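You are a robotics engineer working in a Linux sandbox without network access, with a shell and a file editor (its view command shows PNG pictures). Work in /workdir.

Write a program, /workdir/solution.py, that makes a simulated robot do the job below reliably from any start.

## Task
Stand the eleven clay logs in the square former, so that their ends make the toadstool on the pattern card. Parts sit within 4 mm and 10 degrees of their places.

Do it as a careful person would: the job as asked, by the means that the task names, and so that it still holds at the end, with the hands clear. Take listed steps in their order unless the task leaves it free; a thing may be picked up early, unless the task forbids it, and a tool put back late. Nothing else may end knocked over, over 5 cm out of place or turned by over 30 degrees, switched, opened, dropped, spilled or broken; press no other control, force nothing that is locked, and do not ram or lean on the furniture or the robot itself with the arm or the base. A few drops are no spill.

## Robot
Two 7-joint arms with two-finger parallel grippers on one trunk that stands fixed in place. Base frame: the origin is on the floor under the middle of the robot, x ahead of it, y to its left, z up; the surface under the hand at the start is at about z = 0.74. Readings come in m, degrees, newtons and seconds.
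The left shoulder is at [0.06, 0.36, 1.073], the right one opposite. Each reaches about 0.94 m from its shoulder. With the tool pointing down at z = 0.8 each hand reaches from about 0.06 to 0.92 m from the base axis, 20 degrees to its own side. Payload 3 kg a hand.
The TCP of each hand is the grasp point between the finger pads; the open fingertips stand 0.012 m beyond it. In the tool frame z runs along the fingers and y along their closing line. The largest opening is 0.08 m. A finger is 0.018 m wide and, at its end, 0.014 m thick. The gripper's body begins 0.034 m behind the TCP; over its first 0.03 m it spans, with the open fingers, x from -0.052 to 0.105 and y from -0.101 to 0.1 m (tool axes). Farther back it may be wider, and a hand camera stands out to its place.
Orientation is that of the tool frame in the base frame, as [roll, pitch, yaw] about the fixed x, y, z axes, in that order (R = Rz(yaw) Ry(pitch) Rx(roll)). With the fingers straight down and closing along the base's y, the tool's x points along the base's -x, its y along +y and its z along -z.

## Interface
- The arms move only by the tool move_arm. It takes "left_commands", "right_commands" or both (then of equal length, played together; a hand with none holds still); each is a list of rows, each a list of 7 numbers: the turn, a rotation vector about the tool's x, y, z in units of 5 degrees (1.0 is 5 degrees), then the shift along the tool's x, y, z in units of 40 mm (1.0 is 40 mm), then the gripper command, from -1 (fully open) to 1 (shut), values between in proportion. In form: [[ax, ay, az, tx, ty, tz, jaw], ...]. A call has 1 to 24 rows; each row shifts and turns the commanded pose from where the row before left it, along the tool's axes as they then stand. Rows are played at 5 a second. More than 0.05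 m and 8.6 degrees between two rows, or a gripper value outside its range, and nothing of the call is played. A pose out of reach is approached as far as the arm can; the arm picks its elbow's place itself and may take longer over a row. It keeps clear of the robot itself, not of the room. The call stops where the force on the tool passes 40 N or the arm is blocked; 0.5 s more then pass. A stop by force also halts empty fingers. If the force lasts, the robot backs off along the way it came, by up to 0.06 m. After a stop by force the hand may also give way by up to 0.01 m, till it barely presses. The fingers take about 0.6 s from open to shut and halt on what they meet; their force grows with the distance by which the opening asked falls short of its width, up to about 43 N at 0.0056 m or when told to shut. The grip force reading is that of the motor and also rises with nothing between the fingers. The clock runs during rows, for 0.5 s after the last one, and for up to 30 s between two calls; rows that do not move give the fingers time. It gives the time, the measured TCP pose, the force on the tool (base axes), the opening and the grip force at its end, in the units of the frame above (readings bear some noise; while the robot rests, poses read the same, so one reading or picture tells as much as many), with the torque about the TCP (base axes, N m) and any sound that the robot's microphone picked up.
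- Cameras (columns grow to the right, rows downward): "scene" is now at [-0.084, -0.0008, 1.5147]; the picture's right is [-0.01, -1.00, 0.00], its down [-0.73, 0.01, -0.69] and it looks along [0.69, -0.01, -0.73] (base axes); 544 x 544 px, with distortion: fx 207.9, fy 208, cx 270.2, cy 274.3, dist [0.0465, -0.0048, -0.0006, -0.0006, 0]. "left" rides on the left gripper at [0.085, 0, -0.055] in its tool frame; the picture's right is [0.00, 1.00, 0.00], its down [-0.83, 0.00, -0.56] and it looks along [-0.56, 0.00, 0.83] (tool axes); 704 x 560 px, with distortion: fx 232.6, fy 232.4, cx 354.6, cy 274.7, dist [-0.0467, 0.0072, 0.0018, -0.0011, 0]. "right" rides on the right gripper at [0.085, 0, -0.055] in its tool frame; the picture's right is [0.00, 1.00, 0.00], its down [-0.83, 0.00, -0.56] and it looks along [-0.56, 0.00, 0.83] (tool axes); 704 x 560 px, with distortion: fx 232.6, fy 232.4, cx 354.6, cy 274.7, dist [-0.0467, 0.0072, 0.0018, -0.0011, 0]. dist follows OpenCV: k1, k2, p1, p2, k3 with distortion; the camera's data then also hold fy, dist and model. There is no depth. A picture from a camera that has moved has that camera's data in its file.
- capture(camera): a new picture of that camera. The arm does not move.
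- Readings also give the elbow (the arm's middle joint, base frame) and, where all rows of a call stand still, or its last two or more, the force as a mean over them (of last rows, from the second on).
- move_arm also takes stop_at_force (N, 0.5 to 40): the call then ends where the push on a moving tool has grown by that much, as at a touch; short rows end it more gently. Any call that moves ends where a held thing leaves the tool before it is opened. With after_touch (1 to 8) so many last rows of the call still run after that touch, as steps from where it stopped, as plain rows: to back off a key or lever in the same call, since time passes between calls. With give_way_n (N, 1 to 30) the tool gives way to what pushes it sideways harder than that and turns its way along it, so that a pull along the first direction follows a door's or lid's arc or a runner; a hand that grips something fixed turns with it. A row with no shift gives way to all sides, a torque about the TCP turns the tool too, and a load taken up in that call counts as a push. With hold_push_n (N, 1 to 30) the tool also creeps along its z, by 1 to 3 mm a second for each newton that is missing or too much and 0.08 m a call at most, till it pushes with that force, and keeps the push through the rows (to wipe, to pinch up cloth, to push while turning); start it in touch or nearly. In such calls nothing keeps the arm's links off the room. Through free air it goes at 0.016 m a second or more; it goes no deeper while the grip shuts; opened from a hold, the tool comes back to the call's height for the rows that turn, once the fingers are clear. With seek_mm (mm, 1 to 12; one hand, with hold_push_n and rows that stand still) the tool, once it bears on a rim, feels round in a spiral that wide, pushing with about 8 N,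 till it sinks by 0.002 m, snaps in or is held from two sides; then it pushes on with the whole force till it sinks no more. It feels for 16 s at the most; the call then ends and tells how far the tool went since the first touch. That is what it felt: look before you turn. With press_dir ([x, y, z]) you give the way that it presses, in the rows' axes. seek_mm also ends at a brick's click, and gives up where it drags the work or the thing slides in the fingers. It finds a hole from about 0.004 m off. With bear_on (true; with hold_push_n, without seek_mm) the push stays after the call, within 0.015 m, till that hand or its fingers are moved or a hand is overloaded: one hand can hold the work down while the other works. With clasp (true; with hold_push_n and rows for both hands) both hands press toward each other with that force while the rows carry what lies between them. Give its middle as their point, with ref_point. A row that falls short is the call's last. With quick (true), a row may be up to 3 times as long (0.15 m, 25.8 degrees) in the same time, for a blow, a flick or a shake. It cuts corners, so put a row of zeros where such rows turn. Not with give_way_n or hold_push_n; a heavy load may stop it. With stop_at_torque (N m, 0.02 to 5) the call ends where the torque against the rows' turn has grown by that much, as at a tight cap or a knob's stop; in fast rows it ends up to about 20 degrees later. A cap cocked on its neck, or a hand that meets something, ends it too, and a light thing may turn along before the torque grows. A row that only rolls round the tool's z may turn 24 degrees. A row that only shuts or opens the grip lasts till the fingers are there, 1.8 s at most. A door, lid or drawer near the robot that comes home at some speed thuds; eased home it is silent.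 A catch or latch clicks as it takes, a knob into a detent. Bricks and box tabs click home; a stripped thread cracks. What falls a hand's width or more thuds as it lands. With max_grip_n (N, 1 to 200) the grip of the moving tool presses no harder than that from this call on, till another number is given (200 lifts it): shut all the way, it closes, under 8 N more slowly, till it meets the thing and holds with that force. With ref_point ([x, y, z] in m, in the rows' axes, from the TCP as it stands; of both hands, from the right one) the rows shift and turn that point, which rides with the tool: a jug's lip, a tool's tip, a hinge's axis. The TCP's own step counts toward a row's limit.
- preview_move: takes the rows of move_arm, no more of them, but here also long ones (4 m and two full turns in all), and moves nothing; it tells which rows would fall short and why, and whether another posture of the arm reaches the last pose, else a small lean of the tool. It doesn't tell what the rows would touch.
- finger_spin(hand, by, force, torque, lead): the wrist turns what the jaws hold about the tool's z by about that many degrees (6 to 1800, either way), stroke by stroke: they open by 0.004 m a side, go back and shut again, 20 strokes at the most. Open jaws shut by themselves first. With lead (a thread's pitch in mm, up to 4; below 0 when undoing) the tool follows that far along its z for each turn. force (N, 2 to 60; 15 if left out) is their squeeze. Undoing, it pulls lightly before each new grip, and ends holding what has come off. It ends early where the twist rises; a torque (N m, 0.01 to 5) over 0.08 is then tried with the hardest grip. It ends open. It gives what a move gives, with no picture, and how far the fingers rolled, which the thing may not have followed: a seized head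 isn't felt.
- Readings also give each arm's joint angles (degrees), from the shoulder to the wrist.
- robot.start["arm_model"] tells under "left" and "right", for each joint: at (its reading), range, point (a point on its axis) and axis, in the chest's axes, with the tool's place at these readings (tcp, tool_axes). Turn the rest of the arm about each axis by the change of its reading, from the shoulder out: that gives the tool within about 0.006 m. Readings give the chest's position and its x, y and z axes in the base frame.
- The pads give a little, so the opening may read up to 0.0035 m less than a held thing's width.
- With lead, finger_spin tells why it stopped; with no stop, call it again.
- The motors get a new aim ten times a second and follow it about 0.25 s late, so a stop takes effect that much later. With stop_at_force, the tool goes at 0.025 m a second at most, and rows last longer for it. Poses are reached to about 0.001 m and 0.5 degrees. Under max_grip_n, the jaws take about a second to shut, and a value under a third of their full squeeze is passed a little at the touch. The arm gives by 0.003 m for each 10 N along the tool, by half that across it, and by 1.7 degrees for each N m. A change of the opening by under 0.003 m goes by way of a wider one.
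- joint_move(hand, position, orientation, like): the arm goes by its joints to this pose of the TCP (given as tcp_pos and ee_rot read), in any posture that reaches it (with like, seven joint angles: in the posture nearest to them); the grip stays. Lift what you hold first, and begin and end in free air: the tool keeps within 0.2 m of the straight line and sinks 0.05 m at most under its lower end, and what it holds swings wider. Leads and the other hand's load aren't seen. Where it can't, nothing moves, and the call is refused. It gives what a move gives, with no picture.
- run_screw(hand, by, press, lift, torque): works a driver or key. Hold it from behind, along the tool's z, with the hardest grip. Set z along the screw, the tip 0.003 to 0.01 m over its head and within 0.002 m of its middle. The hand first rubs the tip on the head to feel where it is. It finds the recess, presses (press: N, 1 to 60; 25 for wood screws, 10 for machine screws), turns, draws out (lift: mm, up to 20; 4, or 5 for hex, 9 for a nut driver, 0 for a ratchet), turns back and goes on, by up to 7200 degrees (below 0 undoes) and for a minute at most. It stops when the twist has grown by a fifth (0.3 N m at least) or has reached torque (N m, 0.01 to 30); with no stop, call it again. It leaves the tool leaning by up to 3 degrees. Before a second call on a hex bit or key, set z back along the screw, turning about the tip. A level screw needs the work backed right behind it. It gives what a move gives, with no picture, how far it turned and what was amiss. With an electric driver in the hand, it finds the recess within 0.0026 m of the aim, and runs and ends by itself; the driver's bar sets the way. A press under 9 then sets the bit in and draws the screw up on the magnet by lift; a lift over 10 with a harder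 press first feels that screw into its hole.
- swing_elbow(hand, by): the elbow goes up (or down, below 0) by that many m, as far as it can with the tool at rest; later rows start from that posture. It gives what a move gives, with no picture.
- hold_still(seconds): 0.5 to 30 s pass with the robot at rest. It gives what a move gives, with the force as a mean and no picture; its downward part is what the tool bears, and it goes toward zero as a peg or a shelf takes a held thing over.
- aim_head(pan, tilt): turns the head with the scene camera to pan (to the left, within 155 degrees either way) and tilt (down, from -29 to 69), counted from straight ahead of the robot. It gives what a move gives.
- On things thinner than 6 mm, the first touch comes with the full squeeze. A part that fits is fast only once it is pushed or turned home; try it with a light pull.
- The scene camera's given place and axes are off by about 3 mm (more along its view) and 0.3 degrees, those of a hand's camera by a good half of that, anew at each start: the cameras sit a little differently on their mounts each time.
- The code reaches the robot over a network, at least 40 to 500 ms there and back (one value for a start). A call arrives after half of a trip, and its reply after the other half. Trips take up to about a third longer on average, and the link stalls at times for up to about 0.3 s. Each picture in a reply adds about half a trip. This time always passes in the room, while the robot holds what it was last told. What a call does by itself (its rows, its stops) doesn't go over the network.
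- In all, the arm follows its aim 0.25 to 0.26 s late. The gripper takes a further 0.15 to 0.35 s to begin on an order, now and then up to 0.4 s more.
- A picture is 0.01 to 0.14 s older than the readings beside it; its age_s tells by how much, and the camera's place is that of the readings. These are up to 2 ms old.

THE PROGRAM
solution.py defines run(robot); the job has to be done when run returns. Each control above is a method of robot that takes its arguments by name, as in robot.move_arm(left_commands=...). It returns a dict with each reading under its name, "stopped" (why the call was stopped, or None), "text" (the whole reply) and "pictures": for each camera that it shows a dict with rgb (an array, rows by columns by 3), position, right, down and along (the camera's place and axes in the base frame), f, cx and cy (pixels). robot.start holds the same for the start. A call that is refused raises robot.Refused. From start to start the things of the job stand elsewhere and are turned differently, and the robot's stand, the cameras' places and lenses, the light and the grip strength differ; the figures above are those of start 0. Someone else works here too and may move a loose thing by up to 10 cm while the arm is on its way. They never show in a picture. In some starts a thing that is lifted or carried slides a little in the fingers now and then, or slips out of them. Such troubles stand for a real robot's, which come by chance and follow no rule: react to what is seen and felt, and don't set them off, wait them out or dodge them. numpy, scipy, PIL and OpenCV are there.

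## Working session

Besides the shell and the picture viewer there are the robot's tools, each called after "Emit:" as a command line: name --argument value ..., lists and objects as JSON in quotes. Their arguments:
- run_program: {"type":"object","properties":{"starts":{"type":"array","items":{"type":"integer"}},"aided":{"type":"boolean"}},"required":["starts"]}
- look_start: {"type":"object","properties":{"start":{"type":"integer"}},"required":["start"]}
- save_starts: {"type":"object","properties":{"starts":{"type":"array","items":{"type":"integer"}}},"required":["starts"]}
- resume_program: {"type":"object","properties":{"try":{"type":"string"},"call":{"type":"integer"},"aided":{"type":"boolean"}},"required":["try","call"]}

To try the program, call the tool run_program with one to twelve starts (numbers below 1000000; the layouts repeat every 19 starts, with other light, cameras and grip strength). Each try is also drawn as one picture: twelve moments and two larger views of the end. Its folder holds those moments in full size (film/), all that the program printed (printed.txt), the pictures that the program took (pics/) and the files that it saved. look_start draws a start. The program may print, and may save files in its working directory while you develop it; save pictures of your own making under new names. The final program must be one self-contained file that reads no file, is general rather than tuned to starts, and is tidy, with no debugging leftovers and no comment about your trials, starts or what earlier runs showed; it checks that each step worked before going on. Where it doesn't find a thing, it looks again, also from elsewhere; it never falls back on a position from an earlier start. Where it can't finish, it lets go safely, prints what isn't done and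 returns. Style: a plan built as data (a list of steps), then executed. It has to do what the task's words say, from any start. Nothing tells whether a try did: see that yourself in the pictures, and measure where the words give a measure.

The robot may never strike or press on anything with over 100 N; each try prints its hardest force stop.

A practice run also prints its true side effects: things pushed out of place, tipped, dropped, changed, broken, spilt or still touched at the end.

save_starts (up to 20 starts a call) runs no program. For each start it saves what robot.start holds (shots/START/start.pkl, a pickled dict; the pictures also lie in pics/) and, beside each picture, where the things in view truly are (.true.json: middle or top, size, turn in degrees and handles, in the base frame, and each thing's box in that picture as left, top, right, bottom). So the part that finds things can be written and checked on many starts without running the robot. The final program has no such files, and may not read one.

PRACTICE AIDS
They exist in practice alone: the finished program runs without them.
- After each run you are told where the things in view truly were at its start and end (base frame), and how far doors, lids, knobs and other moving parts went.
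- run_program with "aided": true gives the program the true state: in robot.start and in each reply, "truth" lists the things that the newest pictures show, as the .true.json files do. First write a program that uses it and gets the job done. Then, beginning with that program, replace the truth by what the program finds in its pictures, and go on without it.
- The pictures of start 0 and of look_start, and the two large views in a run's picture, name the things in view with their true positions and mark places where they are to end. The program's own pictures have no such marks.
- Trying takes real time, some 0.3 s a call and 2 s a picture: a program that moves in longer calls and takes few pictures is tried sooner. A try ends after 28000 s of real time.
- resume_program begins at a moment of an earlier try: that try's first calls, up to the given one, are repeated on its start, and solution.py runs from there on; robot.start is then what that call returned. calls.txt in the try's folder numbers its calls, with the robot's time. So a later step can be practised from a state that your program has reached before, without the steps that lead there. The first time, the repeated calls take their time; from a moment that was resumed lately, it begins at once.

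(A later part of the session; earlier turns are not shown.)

```bash
cd /workdir && ls -la . src dev runs && wc -l src/*.py && cat src/10_head.py src/20_geom.py
```

```text
.:
total 92
drwxr-xr-x  9 agent agent  4096 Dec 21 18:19 .
drwxr-xr-x 22 root  root   4096 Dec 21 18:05 ..
drwxr-xr-x  2 agent agent  4096 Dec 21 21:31 dev
drwxr-xr-x  2 agent agent  4096 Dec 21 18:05 pics
drwxr-xr-x 56 agent agent  4096 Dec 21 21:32 runs
drwxr-xr-x 21 agent agent  4096 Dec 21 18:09 shots
-rw-r--r--  1 agent agent 56361 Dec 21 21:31 solution.py
drwxr-xr-x  2 agent agent  4096 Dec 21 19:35 src
drwxr-xr-x  3 agent agent  4096 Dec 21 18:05 start0
drwxr-xr-x  2 agent agent  4096 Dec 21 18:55 v

dev:
total 212
drwxr-xr-x 2 agent agent  4096 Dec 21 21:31 .
drwxr-xr-x 9 agent agent  4096 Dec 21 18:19 ..
-rw-r--r-- 1 agent agent  1444 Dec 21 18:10 base.py
-rwxr-xr-x 1 agent agent   140 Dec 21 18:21 build.sh
-rw-r--r-- 1 agent agent  2383 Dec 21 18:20 c2.pkl
-rw-r--r-- 1 agent agent  2383 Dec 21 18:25 c3.pkl
-rw-r--r-- 1 agent agent  3269 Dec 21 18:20 calib2.py
-rw-r--r-- 1 agent agent  2649 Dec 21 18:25 calib3.py
-rw-r--r-- 1 agent agent  1132 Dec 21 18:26 calib4.py
-rw-r--r-- 1 agent agent  1870 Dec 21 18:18 calib_shapes.py
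-rw-r--r-- 1 agent agent  1392 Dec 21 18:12 cam.py
-rw-r--r-- 1 agent agent  1428 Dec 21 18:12 card.py
-rw-r--r-- 1 agent agent  2358 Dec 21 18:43 colours.py
-rw-r--r-- 1 agent agent   846 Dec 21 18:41 data.py
-rw-r--r-- 1 agent agent  1250 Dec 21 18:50 e1.py
-rw-r--r-- 1 agent agent   548 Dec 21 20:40 e10.py
-rw-r--r-- 1 agent agent  1090 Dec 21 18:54 e2.py
-rw-r--r-- 1 agent agent   885 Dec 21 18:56 e3.py
-rw-r--r-- 1 agent agent  1154 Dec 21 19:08 e4.py
-rw-r--r-- 1 agent agent   565 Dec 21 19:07 e5.py
-rw-r--r-- 1 agent agent  1343 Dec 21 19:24 e6.py
-rw-r--r-- 1 agent agent   533 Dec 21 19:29 e7.py
-rw-r--r-- 1 agent agent   915 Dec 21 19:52 e8.py
-rw-r--r-- 1 agent agent   891 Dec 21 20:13 e9.py
-rw-r--r-- 1 agent agent  1482 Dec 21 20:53 final.py
-rw-r--r-- 1 agent agent   999 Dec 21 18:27 grips.py
-rw-r--r-- 1 agent agent 55395 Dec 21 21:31 lib.py
-rw-r--r-- 1 agent agent   837 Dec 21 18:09 mont.py
-rw-r--r-- 1 agent agent   670 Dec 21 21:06 moved.py
-rw-r--r-- 1 agent agent   901 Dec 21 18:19 ov.py
-rw-r--r-- 1 agent agent  2095 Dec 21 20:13 replay.py
-rw-r--r-- 1 agent agent   831 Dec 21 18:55 show.py
-rw-r--r-- 1 agent agent  1528 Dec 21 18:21 t_calib.py
-rw-r--r-- 1 agent agent  2967 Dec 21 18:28 t_grip.py
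-rw-r--r-- 1 agent agent  4575 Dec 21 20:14 t_log.py
-rw-r--r-- 1 agent agent   966 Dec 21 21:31 t_shape.py
-rw-r--r-- 1 agent agent  1203 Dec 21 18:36 t_survey.py
-rw-r--r-- 1 agent agent  1925 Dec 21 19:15 t_touch.py
-rw-r--r-- 1 agent agent  1481 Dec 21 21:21 t_track.py

runs:
total 224
drwxr-xr-x 56 agent agent 4096 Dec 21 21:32 .
drwxr-xr-x  9 agent agent 4096 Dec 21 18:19 ..
drwxr-xr-x  4 agent agent 4096 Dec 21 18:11 002_start0
drwxr-xr-x  3 agent agent 4096 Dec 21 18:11 003_start3
drwxr-xr-x  4 agent agent 4096 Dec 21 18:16 004_start0
drwxr-xr-x  4 agent agent 4096 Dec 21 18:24 005_start0
drwxr-xr-x  4 agent agent 4096 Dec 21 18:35 006_start3
drwxr-xr-x  4 agent agent 4096 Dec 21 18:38 007_start0
drwxr-xr-x  4 agent agent 4096 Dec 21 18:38 007_start20
drwxr-xr-x  4 agent agent 4096 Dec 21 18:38 007_start21
drwxr-xr-x  4 agent agent 4096 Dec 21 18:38 007_start22
drwxr-xr-x  4 agent agent 4096 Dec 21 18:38 007_start23
drwxr-xr-x  4 agent agent 4096 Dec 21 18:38 007_start24
drwxr-xr-x  4 agent agent 4096 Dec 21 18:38 007_start25
drwxr-xr-x  4 agent agent 4096 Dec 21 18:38 007_start26
drwxr-xr-x  4 agent agent 4096 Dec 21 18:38 007_start27
drwxr-xr-x  4 agent agent 4096 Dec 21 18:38 007_start28
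drwxr-xr-x  4 agent agent 4096 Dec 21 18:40 008_start29
drwxr-xr-x  4 agent agent 4096 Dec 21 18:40 008_start30
drwxr-xr-x  4 agent agent 4096 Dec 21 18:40 008_start31
drwxr-xr-x  4 agent agent 4096 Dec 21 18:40 008_start32
drwxr-xr-x  4 agent agent 4096 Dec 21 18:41 008_start33
drwxr-xr-x  4 agent agent 4096 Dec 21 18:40 008_start34
drwxr-xr-x  4 agent agent 4096 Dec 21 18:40 008_start35
drwxr-xr-x  4 agent agent 4096 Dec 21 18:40 008_start36
drwxr-xr-x  4 agent agent 4096 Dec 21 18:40 008_start37
drwxr-xr-x  4 agent agent 4096 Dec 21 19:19 009_start15
drwxr-xr-x  4 agent agent 4096 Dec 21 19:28 010_start12
drwxr-xr-x  4 agent agent 4096 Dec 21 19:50 011_start12
drwxr-xr-x  4 agent agent 4096 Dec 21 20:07 012_start38
drwxr-xr-x  4 agent agent 4096 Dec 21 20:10 012_start39
drwxr-xr-x  4 agent agent 4096 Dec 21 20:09 012_start40
drwxr-xr-x  4 agent agent 4096 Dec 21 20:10 012_start41
drwxr-xr-x  4 agent agent 4096 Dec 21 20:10 012_start42
drwxr-xr-x  4 agent agent 4096 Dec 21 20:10 012_start43
drwxr-xr-x  4 agent agent 4096 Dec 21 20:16 013_start44
drwxr-xr-x  4 agent agent 4096 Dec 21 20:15 013_start45
drwxr-xr-x  4 agent agent 4096 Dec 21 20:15 013_start46
drwxr-xr-x  4 agent agent 4096 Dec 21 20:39 013_start47
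drwxr-xr-x  4 agent agent 4096 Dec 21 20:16 013_start48
drwxr-xr-x  4 agent agent 4096 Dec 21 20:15 013_start49
drwxr-xr-x  4 agent agent 4096 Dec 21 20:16 013_start50
drwxr-xr-x  4 agent agent 4096 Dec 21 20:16 013_start51
drwxr-xr-x  4 agent agent 4096 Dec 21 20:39 013_start52
drwxr-xr-x  4 agent agent 4096 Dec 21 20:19 013_start53
drwxr-xr-x  4 agent agent 4096 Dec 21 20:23 013_start54
drwxr-xr-x  4 agent agent 4096 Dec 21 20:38 013_start55
drwxr-xr-x  4 agent agent 4096 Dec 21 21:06 014_start44
drwxr-xr-x  4 agent agent 4096 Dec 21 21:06 014_start45
drwxr-xr-x  4 agent agent 4096 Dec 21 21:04 014_start46
drwxr-xr-x  4 agent agent 4096 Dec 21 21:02 014_start48
drwxr-xr-x  4 agent agent 4096 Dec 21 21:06 014_start49
drwxr-xr-x  4 agent agent 4096 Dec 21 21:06 014_start50
drwxr-xr-x  3 agent agent 4096 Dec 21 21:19 015_start47
drwxr-xr-x  4 agent agent 4096 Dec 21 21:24 016_start47
drwxr-xr-x  4 agent agent 4096 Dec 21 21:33 017_start53

src:
total 80
drwxr-xr-x 2 agent agent  4096 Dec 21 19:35 .
drwxr-xr-x 9 agent agent  4096 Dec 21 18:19 ..
-rw-r--r-- 1 agent agent  2957 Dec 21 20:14 10_head.py
-rw-r--r-- 1 agent agent  8433 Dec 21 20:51 20_geom.py
-rw-r--r-- 1 agent agent  8448 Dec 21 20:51 30_view.py
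-rw-r--r-- 1 agent agent  3695 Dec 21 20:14 35_fit.py
-rw-r--r-- 1 agent agent  6923 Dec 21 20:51 40_find.py
-rw-r--r-- 1 agent agent  5388 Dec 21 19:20 50_arm.py
-rw-r--r-- 1 agent agent  5816 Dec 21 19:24 60_plan.py
-rw-r--r-- 1 agent agent 13735 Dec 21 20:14 70_job.py
   67 src/10_head.py
  204 src/20_geom.py
  178 src/30_view.py
   58 src/35_fit.py
  136 src/40_find.py
  105 src/50_arm.py
  119 src/60_plan.py
  284 src/70_job.py
 1151 total
"""Stand eleven clay logs in the square former so that their ends show the toadstool.

Lengths are in metres and angles in radians unless a name says otherwise. A pose is a 4 x 4 matrix.
"""
import itertools
import math
from dataclasses import dataclass, replace
from functools import cached_property

import cv2
import numpy as np
from scipy import ndimage
from scipy.spatial import ConvexHull
from scipy.spatial.transform import Rotation

MM = 0.001
DEG = math.pi / 180
HANDS = ("left", "right")
UP = np.array([0.0, 0.0, 1.0])
TABLE = 0.74

LOG_HEIGHT = 40 * MM
LOG_INSET = 0.5 * MM
LOG_TIP = 0.6 * MM
INNER, OUTER, FLANGE = 36 * MM, 42.2 * MM, 54.7 * MM
LEDGE, FLOOR, RIM, BEVEL = 9 * MM, 10 * MM, 32 * MM, 1.6 * MM
CARD_WIDTH, CARD_LENGTH, CARD_LEAN = 0.42, 0.305, 30 * DEG
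PRINT_SCALE, PRINT_MIDDLE = 3.11, (0.071, 0.134)
BLOCK_HALF, BLOCK_HEIGHT, PIN_HEIGHT = (0.075, 0.03), 0.028, 0.15

# The cells of the card: colour, and corners in mm (anticlockwise, the cap towards +y).
CELLS = {
    "yellow": ("yellow", [(-36, 36), (-36, 7), (-30, 20), (-19, 31), (-7, 36)]),
    "curved blue": ("blue", [(36, 36), (7, 36), (19, 31), (30, 20), (36, 7)]),
    "large red": ("red", [(-15, 7), (6, 7), (19, 31), (7, 36), (-7, 36), (-19, 31)]),
    "small red": ("red", [(-36, 7), (-15, 7), (-19, 31), (-30, 20)]),
    "medium red": ("red", [(6, 7), (36, 7), (30, 20), (19, 31)]),
    "brown": ("brown", [(-36, 7), (-9, -5), (6, -5), (36, 7)]),
    "small blue": ("blue", [(-36, -23), (-15, -23), (-9, -5), (-36, 7)]),
    "cream": ("cream", [(-15, -23), (7, -23), (6, -5), (-9, -5)]),
    "large blue": ("blue", [(7, -23), (36, -23), (36, 7), (6, -5)]),
    "dark green": ("dark green", [(-36, -36), (3, -36), (12, -23), (-36, -23)]),
    "light green": ("light green", [(3, -36), (36, -36), (36, -23), (12, -23)]),
}

# Where the pads sit flat on a log, the best way first: closing direction in degrees, and the point between them in mm.
GRIPS = {
    "yellow": [(135, -30.2, 30.4)],
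    "curved blue": [(45, 30.2, 30.4)],
    "large red": [(90, -1.7, 21.5), (152, -4.3, 23)],
    "small red": [(90, -21.5, 18.7), (155, -22.5, 13.7)],
    "medium red": [(90, 19.1, 18.8), (152, 24.4, 13.7), (45, 16.3, 15.5)],
    "brown": [(90, -1.5, 1)],
    "small blue": [(0, -22.6, -6), (66, -29.8, -10.6)],
    "cream": [(90, -1.8, -14)],
    "large blue": [(0, 21, -10), (112, 30.3, -10.2)],
    "dark green": [(90, -14.7, -29.5)],
    "light green": [(90, 22, -29.5)],
}

# Colours as log(red / green) and log(blue / green), with the white of the palm as zero, and how far they may stray.
TINTS = {
    "yellow": (0.19, -1.06, 0.25), "blue": (-0.35, 0.17, 0.10), "red": (0.90, -0.11, 0.35),
    "brown": (0.32, -0.40, 0.11), "cream": (0.065, -0.185, 0.055), "dark green": (-0.53, -0.50, 0.17),
    "light green": (-0.30, -0.79, 0.18), "wood": (0.26, -0.39, 0.09), "grey": (0.0, -0.01, 0.055),
}
SHEEN = 0.78  # where clay mirrors a lamp, this share of its colour is left


# ---------------------------------------------------------------- geometry

def pose_of(rotation=np.eye(3), position=(0, 0, 0)):
    pose = np.eye(4)
    pose[:3, :3], pose[:3, 3] = rotation, position
    return pose


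def turn(vector):
    return cv2.Rodrigues(np.array(vector, float))[0]


def flat_pose(x, y, z, yaw):
    return pose_of(turn(UP * yaw), (x, y, z))


def shifted(pose, step):
    return pose_of(pose[:3, :3], pose[:3, 3] + step)


def inverse(pose):
    return pose_of(pose[:3, :3].T, -pose[:3, :3].T @ pose[:3, 3])


def apply(pose, points):
    return points @ pose[:3, :3].T + pose[:3, 3]


def yaw_of(pose):
    return math.atan2(pose[1, 0], pose[0, 0])


def lean_of(pose):
    return math.acos(np.clip(pose[2, 2], -1, 1))


def wrap(angle, period=2 * math.pi):
    return (angle + period / 2) % period - period / 2


def unit(vectors):
    return vectors / np.maximum(np.linalg.norm(vectors, axis=-1, keepdims=True), 1e-12)


def difference(a, b):
    """The shift and the rotation vector that take pose a to pose b, in the outer axes."""
    return b[:3, 3] - a[:3, 3], cv2.Rodrigues(b[:3, :3] @ a[:3, :3].T)[0].ravel()


def outward_normals(polygon):
    sides = unit(np.roll(polygon, -1, 0) - polygon)
    return np.c_[sides[:, 1], -sides[:, 0]]


def log_outline(cell):
    """A log is a little smaller than its cell, and its sharpest corners are blunt."""
    after = outward_normals(cell)
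    before = np.roll(after, 1, 0)
    corners = cell - LOG_INSET * (after + before) / (1 + (after * before).sum(1))[:, None]
    outline = []
    for i, corner in enumerate(corners):
        back, on = unit(corners[i - 1] - corner), unit(corners[(i + 1) % len(corners)] - corner)
        gape = np.linalg.norm(back - on)
        outline += [corner + back * LOG_TIP / gape, corner + on * LOG_TIP / gape] if gape < 0.5 else [corner]
    return np.array(outline)


def convex_pieces(polygon):
    if cv2.isContourConvex(np.float32(polygon / MM)):
        return [polygon]
    return [polygon[[0, i, i + 1]] for i in range(1, len(polygon) - 1)]


def band(polygon, nearest, farthest, spacing):
    """Grid points at a distance inside the polygon's edge (below 0: outside it)."""
    low, high = polygon.min(0) + min(nearest, 0), polygon.max(0) - min(nearest, 0)
    grid = itertools.product(*(np.arange(a, b, spacing) for a, b in zip(low, high)))
    contour = np.float32(polygon / MM)
    return np.array([point for point in grid
                     if nearest <= cv2.pointPolygonTest(contour, np.divide(point, MM), True) * MM <= farthest])


def stacked(points, *heights):
    return np.array([(x, y, z) for z in heights for x, y in points])


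def prism(polygon, low, high):
    return stacked(polygon, low, high)


def box(xs, ys, zs):
    return np.array(list(itertools.product(xs, ys, zs)), float)


def square(half):
    return half * np.array([(-1, -1), (1, -1), (1, 1), (-1, 1)], float)


class Solid:
    """Convex pieces, with points along the edges that a camera can make out."""

    def __init__(self, pieces, edges=(), spacing=1.2 * MM, crease_weight=0.2, bright_above=math.inf):
        self.pieces, self.crease_weight = pieces, crease_weight
        self.corners = np.vstack(pieces)
        self.middle = (self.corners.min(0) + self.corners.max(0)) / 2
        self.radius = np.linalg.norm(self.corners - self.middle, axis=1).max()
        self.planes = [np.unique(ConvexHull(piece).equations.round(7), axis=0) for piece in pieces]
        rows = [np.r_[a + (b - a) * share, unit(b - a), one, other]
                for a, b, one, other in edges
                for count in [int(np.linalg.norm(b - a) / spacing)]
                for share in (np.arange(1, count) / max(count, 1))]
        rows = np.array(rows).reshape(-1, 12)
        self.points, self.tangents, self.face, self.other_face = (rows[:, i:i + 3] for i in (0, 3, 6, 9))
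        self.skin = self.points[::2]
        self.bright = self.points[:, 2] > bright_above

    def hides(self, pose, eye, points, margin):
        """Which of the points lie behind this solid, grown by the margin, as seen from the eye."""
        back = inverse(pose)
        eye, points = apply(back, eye), apply(back, points)
        hidden = np.zeros(len(points), bool)
        for planes in self.planes:
            start = planes[:, :3] @ eye + planes[:, 3] - margin
            rate = (points - eye) @ planes[:, :3].T
            share = -start / np.where(np.abs(rate) < 1e-12, 1e-12, rate)
            enters = np.where(rate <= -1e-12, share, 0).max(1)
            hidden |= enters < np.where(rate > -1e-12, share, 1).min(1).clip(max=1)
        return hidden


def ring_edges(polygon, z, cap, sides=None):
    normals = np.c_[outward_normals(polygon), np.zeros(len(polygon))] if sides is None else sides
    ring = prism(polygon, z, z)[:len(polygon)]
    return [(ring[i], ring[(i + 1) % len(ring)], cap, normals[i]) for i in range(len(ring))]


def prism_edges(polygon, low, high):
    normals = np.c_[outward_normals(polygon), np.zeros(len(polygon))]
    upright = [(np.r_[corner, low], np.r_[corner, high], normals[i - 1], normals[i]) for i, corner in enumerate(polygon)]
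    return ring_edges(polygon, high, UP) + ring_edges(polygon, low, -UP) + upright


class LogShape(Solid):
    """A log's frame has the axes of the card, and its origin at the centre of the foot."""

    def __init__(self, name):
        self.name, self.colour = name, CELLS[name][0]
        outline = log_outline(np.array(CELLS[name][1]) * MM)
        moments = cv2.moments(np.float32(outline / MM))
        self.home = np.array([moments["m10"], moments["m01"]]) / moments["m00"] * MM
        self.outline = outline - self.home
        self.flat_pieces = convex_pieces(self.outline)
        self.core = stacked(band(self.outline, 1.2 * MM, 4 * MM, 3 * MM), 4 * MM, 20 * MM, 36 * MM)
        super().__init__([prism(piece, 0, LOG_HEIGHT) for piece in self.flat_pieces],
                         prism_edges(self.outline, 0, LOG_HEIGHT))
        self.skin = np.vstack([self.skin, stacked(band(self.outline, 2 * MM, 1, 6 * MM), LOG_HEIGHT)])


def former_shape():
    """The former's frame has its origin under its middle."""
    wall = box((-OUTER, OUTER), (INNER, OUTER), (LEDGE, RIM - BEVEL))
    wall = np.vstack([wall, box((-OUTER, OUTER), (INNER + BEVEL, OUTER), (RIM,))])
    walls = [wall @ turn(UP * k * math.pi / 2).T for k in range(4)]
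    inward = -np.c_[outward_normals(square(1)), np.zeros(4)]
    edges = (prism_edges(square(FLANGE), 0, LEDGE)[:8] + ring_edges(square(OUTER), RIM, UP)
             + prism_edges(square(OUTER), LEDGE, RIM)[8:] + ring_edges(square(INNER + BEVEL), RIM, UP, inward))
    return Solid(walls + [prism(square(FLANGE), 0, LEDGE)], edges, 2 * MM, 1.0, RIM - 0.1 * MM)


def on_card(across, up):
    """Points on the card's face. The card's frame is at the middle of its foot, with x pointing away behind it."""
    return np.stack([up * math.sin(CARD_LEAN), across, up * math.cos(CARD_LEAN)], -1)


def on_print(points):
    return on_card(PRINT_MIDDLE[0] - PRINT_SCALE * points[:, 0], PRINT_MIDDLE[1] + PRINT_SCALE * points[:, 1])


def card_shape():
    face = on_card(np.array([-1, 1, 1, -1]) * CARD_WIDTH / 2, np.array([0, 0, 1, 1]) * CARD_LENGTH)
    front = turn((0, CARD_LEAN, 0)) @ (-1, 0, 0)
    rings = [face] + [on_print(np.array(corners) * MM) for _, corners in CELLS.values()]
    edges = [(a, b, front, front) for ring in rings for a, b in zip(ring, np.roll(ring, -1, 0))]
    return Solid([np.vstack([face, face - front * 3 * MM])], edges, 8 * MM, 1.0)


def hand_shape(opening):
    """The fingers and the palm in the tool frame, as far as the hand's own camera sees them."""
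    pieces = [box((-30 * MM, 24 * MM), (-150 * MM, 150 * MM), (-90 * MM, -34 * MM))]
    for side in (-1, 1):
        def across(*offsets):
            return [side * (opening / 2 + offset * MM) for offset in offsets]
        pieces.append(box((-8.7 * MM, 8.7 * MM), across(0, 14), (-6 * MM, 11.5 * MM)))
        pieces.append(np.vstack([box((-9 * MM, 9 * MM), across(9, 16), (-4 * MM,)),
                                 box((-11 * MM, 11 * MM), across(15, 30), (-24 * MM, -34 * MM))]))
    return Solid(pieces)


SHAPES = {name: LogShape(name) for name in CELLS}
FORMER, CARD = former_shape(), card_shape()
BLOCK = Solid([prism(square(1) * BLOCK_HALF, 0, BLOCK_HEIGHT)],
              prism_edges(square(1) * BLOCK_HALF, 0, BLOCK_HEIGHT), 4 * MM)
```

```bash
cd /workdir && cat src/30_view.py src/35_fit.py src/40_find.py
```

```text
# ---------------------------------------------------------------- pictures and model fitting

OPPONENT = np.float32([[0.33, 0.33, 0.33], [0.8, -0.8, 0.0], [0.4, 0.4, -0.8]])
SLOPE_FILTER = np.float32([[-0.027, -0.216, -0.484, 0, 0.484, 0.216, 0.027]])


def sample(image, pixels):
    """The image's values at a two-dimensional array of pixels."""
    return cv2.remap(image, np.float32(pixels), None, cv2.INTER_LINEAR, borderMode=cv2.BORDER_REPLICATE)


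def camera_pose(picture):
    left, _, right = np.linalg.svd(np.array([picture["right"], picture["down"], picture["along"]], float).T)
    return pose_of(left @ right, picture["position"])


class Mount:
    """Where a hand's camera is said to sit on the tool, and where it is found to sit."""

    def __init__(self, stated):
        self.stated, self.pose = stated, stated.copy()


class View:
    def __init__(self, picture, tool, mount, opening):
        self.tool, self.mount = tool, mount
        self.fingers = hand_shape(opening)
        self.rgb = np.ascontiguousarray(picture["rgb"], np.uint8)
        self.focal = np.array([picture["f"], picture.get("fy", picture["f"])])
        self.centre = np.array([picture["cx"], picture["cy"]])
        self.dist = np.array(picture.get("dist", np.zeros(5)), float)
        self.size = np.array(self.rgb.shape[1::-1])
        self.maps = {}

    @property
    def camera(self):
        return self.tool @ self.mount.pose

    @property
    def eye(self):
        return self.camera[:3, 3]

    def project(self, points):
        """Pixels of points; those behind or far beside the camera land far outside the picture."""
        local = apply(inverse(self.camera), points)
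        depth = np.maximum(local[..., 2], 1e-4)
        x, y = local[..., 0] / depth, local[..., 1] / depth
        k1, k2, p1, p2, k3 = self.dist
        r2 = np.minimum(x * x + y * y, 5.0)
        radial = 1 + r2 * (k1 + r2 * (k2 + r2 * k3))
        cx, cy = x.clip(-2.3, 2.3), y.clip(-2.3, 2.3)
        bent = np.stack([x * radial + 2 * p1 * cx * cy + p2 * (r2 + 2 * cx * cx),
                         y * radial + 2 * p2 * cx * cy + p1 * (r2 + 2 * cy * cy)], -1)
        return (bent * self.focal + self.centre).clip(-5000, 5000)

    def rays(self, pixels):
        matrix = np.array([[self.focal[0], 0, self.centre[0]], [0, self.focal[1], self.centre[1]], [0, 0, 1]])
        flat = cv2.undistortPointsIter(np.float64(pixels).reshape(-1, 1, 2), matrix, self.dist, None, None, (1, 20, 0))
        return np.c_[flat[:, 0], np.ones(len(flat))] @ self.camera[:3, :3].T

    def on_level(self, pixels, z):
        rays = self.rays(pixels)
        return self.eye + rays * ((z - self.eye[2]) / np.minimum(rays[:, 2], -1e-3))[:, None]

    def inside(self, pixels, border=4):
        columns, rows = pixels[..., 0], pixels[..., 1]
        return (np.minimum(columns, rows) > border) & (columns < self.size[0] - 1 - border) & (rows < self.size[1] - 1 - border)

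    @cached_property
    def clear(self):
        """1 where the hand does not hide the room."""
        grid = np.stack(np.meshgrid(*(np.arange(1.5, length, 4) for length in self.size)), -1)
        hidden = self.fingers.hides(self.tool, self.eye, self.eye + 0.3 * unit(self.rays(grid)), 1.5 * MM)
        return cv2.resize(np.uint8(~hidden).reshape(grid.shape[:2]), self.rgb.shape[1::-1])

    def colour_map(self, colour):
        """How well each pixel matches the colour, from 0 to 255. Grey counts where it has edges."""
        if colour not in self.maps:
            levels = np.log(cv2.GaussianBlur(np.float32(self.rgb), (0, 0), 0.8) + 3)
            width, height = self.size
            palm = np.median(levels[height * 7 // 8::2, width // 6:-width // 6:2].reshape(-1, 3), axis=0)
            red, green, blue = cv2.split(levels - palm)
            redness, blueness, spread = TINTS[colour]
            red, blue = red - green, blue - green
            strength = ((red * redness + blue * blueness) / (redness ** 2 + blueness ** 2)).clip(SHEEN, 1)
            stray = ((red - strength * redness) ** 2 + (blue - strength * blueness) ** 2) / spread ** 2
            match = np.exp(-stray.clip(max=4) ** 2)
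            if colour == "red":
                match = np.maximum(match, ndimage.binary_fill_holes(match > 0.3))
            if colour == "grey":
                slope = np.hypot(*np.gradient(green))
                match = cv2.GaussianBlur(match * (slope / 0.03).clip(0, 1), (0, 0), 1.5)
            self.maps[colour] = np.uint8(match * 255)
        return self.maps[colour]

    def shows(self, colour, pixels):
        return sample(self.colour_map(colour), pixels) / np.float32(255)

    def sees(self, pixels):
        return self.inside(pixels) & (sample(self.clear, pixels) > 0)


@dataclass(eq=False)
class Thing:
    """A solid at a pose: in the base frame, or in the tool frame of the hand that holds it."""
    shape: Solid
    pose: np.ndarray
    held: bool = False
    score: float = 0.0

    def seen_from(self, view):
        return view.tool @ self.pose if self.held else self.pose

    def moved(self, pose):
        return Thing(self.shape, pose, self.held)


@dataclass
class Marks:
    """Points on a thing's edges as one view should show them."""
    points: np.ndarray
    pixels: np.ndarray
    normals: np.ndarray
    rim: np.ndarray
    bright: np.ndarray

    def only(self, keep):
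        return Marks(*(values[keep] for values in vars(self).values()))


def may_overlap(view, one, other):
    sights = [apply(item.seen_from(view), item.shape.middle) - view.eye for item in (one, other)]
    spans = [math.asin(min(item.shape.radius / np.linalg.norm(sight), 1)) for item, sight in zip((one, other), sights)]
    return unit(sights[0]) @ unit(sights[1]) > math.cos(sum(spans))


def visible_marks(view, thing, others):
    shape, pose, eye = thing.shape, thing.seen_from(view), view.eye
    sight = unit(apply(inverse(pose), eye) - shape.points)
    one, other = (sight * shape.face).sum(1), (sight * shape.other_face).sum(1)
    points = apply(pose, shape.points)
    pixels = view.project(points)
    keep = np.flatnonzero((np.maximum(one, other) > 0.02) & view.inside(pixels))
    blockers = [(shape, pose, -0.15 * MM)] * (len(shape.pieces) > 1) + [(view.fingers, view.tool, 0.6 * MM)]
    blockers += [(item.shape, item.seen_from(view), 0.2 * MM) for item in others
                 if item.shape is not shape and may_overlap(view, item, thing)]
    for solid, where, margin in blockers:
        if len(keep):
            keep = keep[~solid.hides(where, eye, points[keep], margin)]
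    points, pixels, one, other = points[keep], pixels[keep], one[keep], other[keep]
    along = view.project(points + shape.tangents[keep] @ pose[:3, :3].T * 0.1 * MM) - pixels
    normals = unit(along)[:, ::-1] * (1, -1)
    faces = np.array([shape.face[keep], shape.other_face[keep]])
    seen, beyond = np.where((one > 0.02)[:, None], faces, faces[::-1])
    outward = beyond - seen * (seen * beyond).sum(1)[:, None]
    outward = view.project(points + outward @ pose[:3, :3].T * 0.1 * MM) - pixels
    normals *= np.where((normals * outward).sum(1) < 0, -1, 1)[:, None]
    marks = Marks(shape.points[keep], pixels, normals, np.minimum(one, other) < 0.02, shape.bright[keep])
    return marks.only(np.linalg.norm(along, axis=1) > 0.02)


def measure_edges(view, marks, reach):
    """For each mark, the offset in pixels to the clearest edge across it, and that edge's contrast."""
    offsets = np.arange(-reach - 2, reach + 2.01, 0.5)
    lines = marks.pixels[:, None] + marks.normals[:, None] * offsets[None, :, None]
    along = (marks.normals[:, ::-1] * (1, -1))[:, None]
    profile = sum(np.float32(sample(view.rgb, lines + along * step)) for step in (-1, 0, 1)) / 3
    slope = cv2.filter2D(cv2.transform(profile, OPPONENT), -1, SLOPE_FILTER)
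    slope[..., 0] *= np.where(marks.bright[:, None] & (slope[..., 0] > 0), 0.1, 1)
    contrast = np.sqrt(np.einsum("ijk,ijk->ij", slope, slope))
    peaks = (contrast >= np.roll(contrast, 1, 1)) & (contrast >= np.roll(contrast, -1, 1)) & (np.abs(offsets) <= reach)
    best = (contrast * peaks * np.exp(-0.5 * (offsets / reach) ** 2)).argmax(1).clip(1, len(offsets) - 2)
    rows = np.arange(len(best))
    low, top, high = (contrast[rows, best + k] for k in (-1, 0, 1))
    fine = (0.5 * (high - low) / np.maximum(2 * top - low - high, 1e-6)).clip(-0.5, 0.5)
    return offsets[best] + 0.5 * fine, top * peaks[rows, best]


STANDING = np.array([1.0, 1.0, 1e-6, 1e-6, 1e-6, 1.0])
IN_FINGERS = np.array([0.5 * MM, 1 * MM, 2 * MM, 1 * DEG, 0.3 * DEG, 2 * DEG])
MOUNT_DOUBT = np.array([2 * MM] * 3 + [0.2 * DEG] * 3)


def nudged(pose, step):
    return pose_of(turn(step[3:]) @ pose[:3, :3], pose[:3, 3] + step[:3])


def fit(things, views, others=(), reaches=(5, 3, 1.5), doubt=STANDING, calibrate=False, farthest=1.0):
    """Move the things till their edges lie on those in the pictures, and score each by how many do.

    doubt is how far each thing may be from its present pose: shifts, then turns, in its outer axes.
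    With calibrate, the cameras' mounts are adjusted too.
    """
    mounts = list({id(view.mount): view.mount for view in views}.values()) if calibrate else []
    blocks = list(things) + mounts
    anchors = [thing.pose for thing in things] + [mount.stated for mount in mounts]
    doubts = np.concatenate([np.broadcast_to(doubt, (len(things), 6)).ravel()] + [MOUNT_DOUBT] * len(mounts))
    blockers = list(things) + list(others)
    for reach in reaches:
        found = []
        for view, thing in itertools.product(views, things):
            if np.linalg.norm(view.eye - thing.seen_from(view)[:3, 3]) < farthest:
                marks = visible_marks(view, thing, blockers)
                if len(marks.points) > 3:
                    offsets, contrast = measure_edges(view, marks, reach)
                    weights = (contrast / 8).clip(0, 1) ** 2 * np.where(marks.rim, 1, thing.shape.crease_weight)
                    found.append((view, thing, marks, marks.pixels + marks.normals * offsets[:, None], weights))
        for scale in (0.5 * reach, 0.3 * reach, 0.25 * reach):
            normal = np.diag(doubts ** -2.0)
            pull = np.concatenate([np.concatenate(difference(block.pose, anchor))
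                                   for block, anchor in zip(blocks, anchors)]) * doubts ** -2.0
            for view, thing, marks, targets, weights in found:
                points = apply(thing.seen_from(view), marks.points)
                pixels = view.project(points[:, None] + np.vstack([np.zeros(3), np.eye(3) * 1e-5]))
                misses = ((targets - pixels[:, 0]) * marks.normals).sum(1)
                slopes = ((pixels[:, 1:] - pixels[:, :1]) * marks.normals[:, None]).sum(2) / 1e-5
                in_tool, slopes_in_tool = apply(inverse(view.tool), points), slopes @ view.tool[:3, :3]
                terms = [(thing, in_tool, slopes_in_tool) if thing.held else (thing, points, slopes)]
                terms += [(view.mount, in_tool, -slopes_in_tool)] * calibrate
                columns = np.concatenate([6 * blocks.index(block) + np.arange(6) for block, _, _ in terms])
                jacobian = np.hstack([np.c_[slope, np.cross(at - block.pose[:3, 3], slope)] for block, at, slope in terms])
                weighted = jacobian.T * weights / (1 + (misses / scale) ** 2) ** 2
                normal[np.ix_(columns, columns)] += weighted @ jacobian
                pull[columns] += weighted @ misses
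            for block, step in zip(blocks, np.linalg.solve(normal, pull).reshape(-1, 6)):
                block.pose = nudged(block.pose, step)
    for thing in things:
        hits = total = 0.0
        for view, _, marks, targets, weights in (entry for entry in found if entry[1] is thing):
            misses = ((targets - view.project(apply(thing.seen_from(view), marks.points))) * marks.normals).sum(1)
            worth = np.where(marks.rim, 1, thing.shape.crease_weight)
            hits += (np.exp(-0.5 * (misses / 0.6) ** 2) * (weights / worth * 8).clip(0, 1) * worth).sum()
            total += worth.sum()
        thing.score = hits / (total + 5)


# ---------------------------------------------------------------- searching the table

LEVEL = 4 * MM
WORKSPACE = np.array([(0.25, -0.6), (1.1, 0.55)])


def probes(colour, points, weight=1.0):
    """Points where a colour should show, or with a weight below 0 should not."""
    return [(colour, point, weight / len(points)) for point in points]


def log_probes(shape, rest):
    shadow = cv2.convexHull(np.float32(apply(rest, shape.corners)[:, :2]))[:, 0]
    top = apply(rest, shape.corners)[:, 2].max()
    outside = stacked(band(shadow, -7 * MM, -3 * MM, 4.5 * MM), LEVEL, top - LEVEL)
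    return probes(shape.colour, apply(rest, shape.core)) + probes(shape.colour, outside, -0.7)


def former_probes():
    inside = np.vstack([stacked(band(square(OUTER), 0, 6 * MM, 6 * MM), RIM),
                        stacked(band(square(FLANGE), 0, 7 * MM, 7 * MM), LEDGE)])
    return probes("grey", inside) + probes("grey", stacked(band(square(FLANGE), -18 * MM, -8 * MM, 10 * MM), 0), -0.7)


def block_probes():
    top = square(1) * BLOCK_HALF
    return (probes("wood", stacked(band(top, 2 * MM, 12 * MM, 10 * MM), BLOCK_HEIGHT))
            + probes("wood", stacked(band(top, -18 * MM, -8 * MM, 10 * MM), BLOCK_HEIGHT), -1.0))


def card_probes():
    lower = [CELLS[name] for name in ("dark green", "light green", "small blue", "cream", "large blue")]
    return [probe for colour, corners in lower
            for probe in probes(colour, on_print(band(np.array(corners) * MM, 0.5 * MM, 3 * MM, 3.2 * MM)), 0.2)]


class Evidence:
    """How strongly the views agree on each colour, on level grids over a patch of the table."""

    def __init__(self, views, corners, step):
        self.views, self.step = views, step
        self.grid = np.stack(np.meshgrid(*(np.arange(a, b, step) for a, b in zip(*corners)), indexing="ij"), -1)
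        self.layers = {}

    def add_layers(self, marks):
        wanted = {(colour, round(point[2] / LEVEL)) for colour, point, _ in marks} - set(self.layers)
        for level in {level for _, level in wanted}:
            points = np.dstack([self.grid, np.full(self.grid.shape[:2], TABLE + level * LEVEL)])
            sights = [(view, pixels, np.float32(view.sees(pixels)))
                      for view in self.views for pixels in [np.float32(view.project(points))]]
            for colour in (colour for colour, other in wanted if other == level):
                agreed = sum(view.shows(colour, pixels) * seen for view, pixels, seen in sights)
                self.layers[colour, level] = (agreed + 0.03) / (sum(seen for _, _, seen in sights) + 0.1)

    def match(self, marks, yaw):
        total = np.zeros(self.grid.shape[:2], np.float32)
        points = np.array([point for _, point, _ in marks]) @ turn(UP * yaw).T / (self.step, self.step, LEVEL)
        rows, columns = total.shape
        for (colour, _, weight), (i, j, level) in zip(marks, np.round(points).astype(int).tolist()):
            if abs(i) < rows and abs(j) < columns:
                layer = self.layers[colour, level][max(i, 0):rows + min(i, 0), max(j, 0):columns + min(j, 0)]
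                total[max(-i, 0):rows - max(i, 0), max(-j, 0):columns - max(j, 0)] += weight * layer
        return total

    def search(self, marks, yaws, count=1, allowed=None):
        """The places that match best, each as its score and a pose for each yaw, the best one first."""
        self.add_layers(marks)
        scores = np.array([self.match(marks, yaw) for yaw in yaws])
        if allowed:
            scores[:, ~allowed(self.grid)] = -1
        places, near = [], math.ceil(10 * MM / self.step)
        for _ in range(count):
            i, j = np.unravel_index(scores.max(0).argmax(), scores.shape[1:])
            rows, columns = slice(max(i - near, 0), i + near + 1), slice(max(j - near, 0), j + near + 1)
            patch = scores[:, rows, columns].reshape(len(yaws), -1)
            spots = self.grid[rows, columns].reshape(-1, 2)[patch.argmax(1)]
            places.append((patch.max(), [flat_pose(*spots[k], TABLE, yaws[k]) for k in np.argsort(-patch.max(1))]))
            scores[:, max(i - 2 * near, 0):i + 2 * near, max(j - 2 * near, 0):j + 2 * near] = -1
        return places


def angles(stop, step, start=0):
    return np.radians(np.arange(start, stop, step))


def share_seen(view, thing, others):
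    return len(visible_marks(view, thing, others).points) / len(thing.shape.points)


def colour_share(thing, views, others):
    """How much of what is visible of a log's body has the log's colour."""
    matches = [[0.0]]
    for view in views:
        points = apply(thing.seen_from(view), thing.shape.core)
        pixels = view.project(points)
        seen = view.sees(pixels[None])[0]
        for item in others:
            if item.shape is not thing.shape and may_overlap(view, item, thing):
                seen &= ~item.shape.hides(item.seen_from(view), view.eye, points, 0)
        matches.append(view.shows(thing.shape.colour, pixels[None])[0][seen])
    return float(np.concatenate(matches).mean())


def best_fit(shape, poses, views, others):
    """Fit a log from each of the poses, in the views that show the place best, and keep the best fit."""
    trials = [Thing(shape, pose) for pose in poses]
    views = sorted(views, key=lambda view: -share_seen(view, trials[0], others)
                   / np.linalg.norm(view.eye - poses[0][:3, 3]))[:3]
    for count, reaches in ((1, (7, 4, 2)), (3, (4, 2.5, 1.5))):
        for trial in trials:
            fit([trial], views[:count], others, reaches)
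        kinds = []
        for trial in sorted(trials, key=lambda trial: -trial.score):
            if all(np.linalg.norm(difference(trial.pose, kind.pose)[1]) > 10 * DEG for kind in kinds):
                kinds.append(trial)
        trials = kinds[:4]
    trials[0].score *= min(colour_share(trials[0], views, others) / 0.6, 1)
    return trials[0]


def find_logs(names, views, others, area=WORKSPACE, allowed=None):
    """The best reading of the views as these logs, no two in one place."""
    evidence, found = Evidence(views, area, 3.5 * MM), {}
    for colour in {CELLS[name][0] for name in names}:
        group = [name for name in names if CELLS[name][0] == colour]
        options = [[best_fit(SHAPES[name], poses, views, others)
                    for score, poses in evidence.search(log_probes(SHAPES[name], np.eye(4)), angles(360, 24), len(group) + 1, allowed)
                    if score > 0.35] + [None] for name in group]
        readings = [[log for log in reading if log] for reading in itertools.product(*options)]
        best = max((reading for reading in readings
                    if all(np.linalg.norm(a.pose[:3, 3] - b.pose[:3, 3]) > 12 * MM for a, b in itertools.combinations(reading, 2))),
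                   key=lambda reading: sum(log.score - 0.3 for log in reading))
        found.update({log.shape.name: log for log in best})
    return found
```

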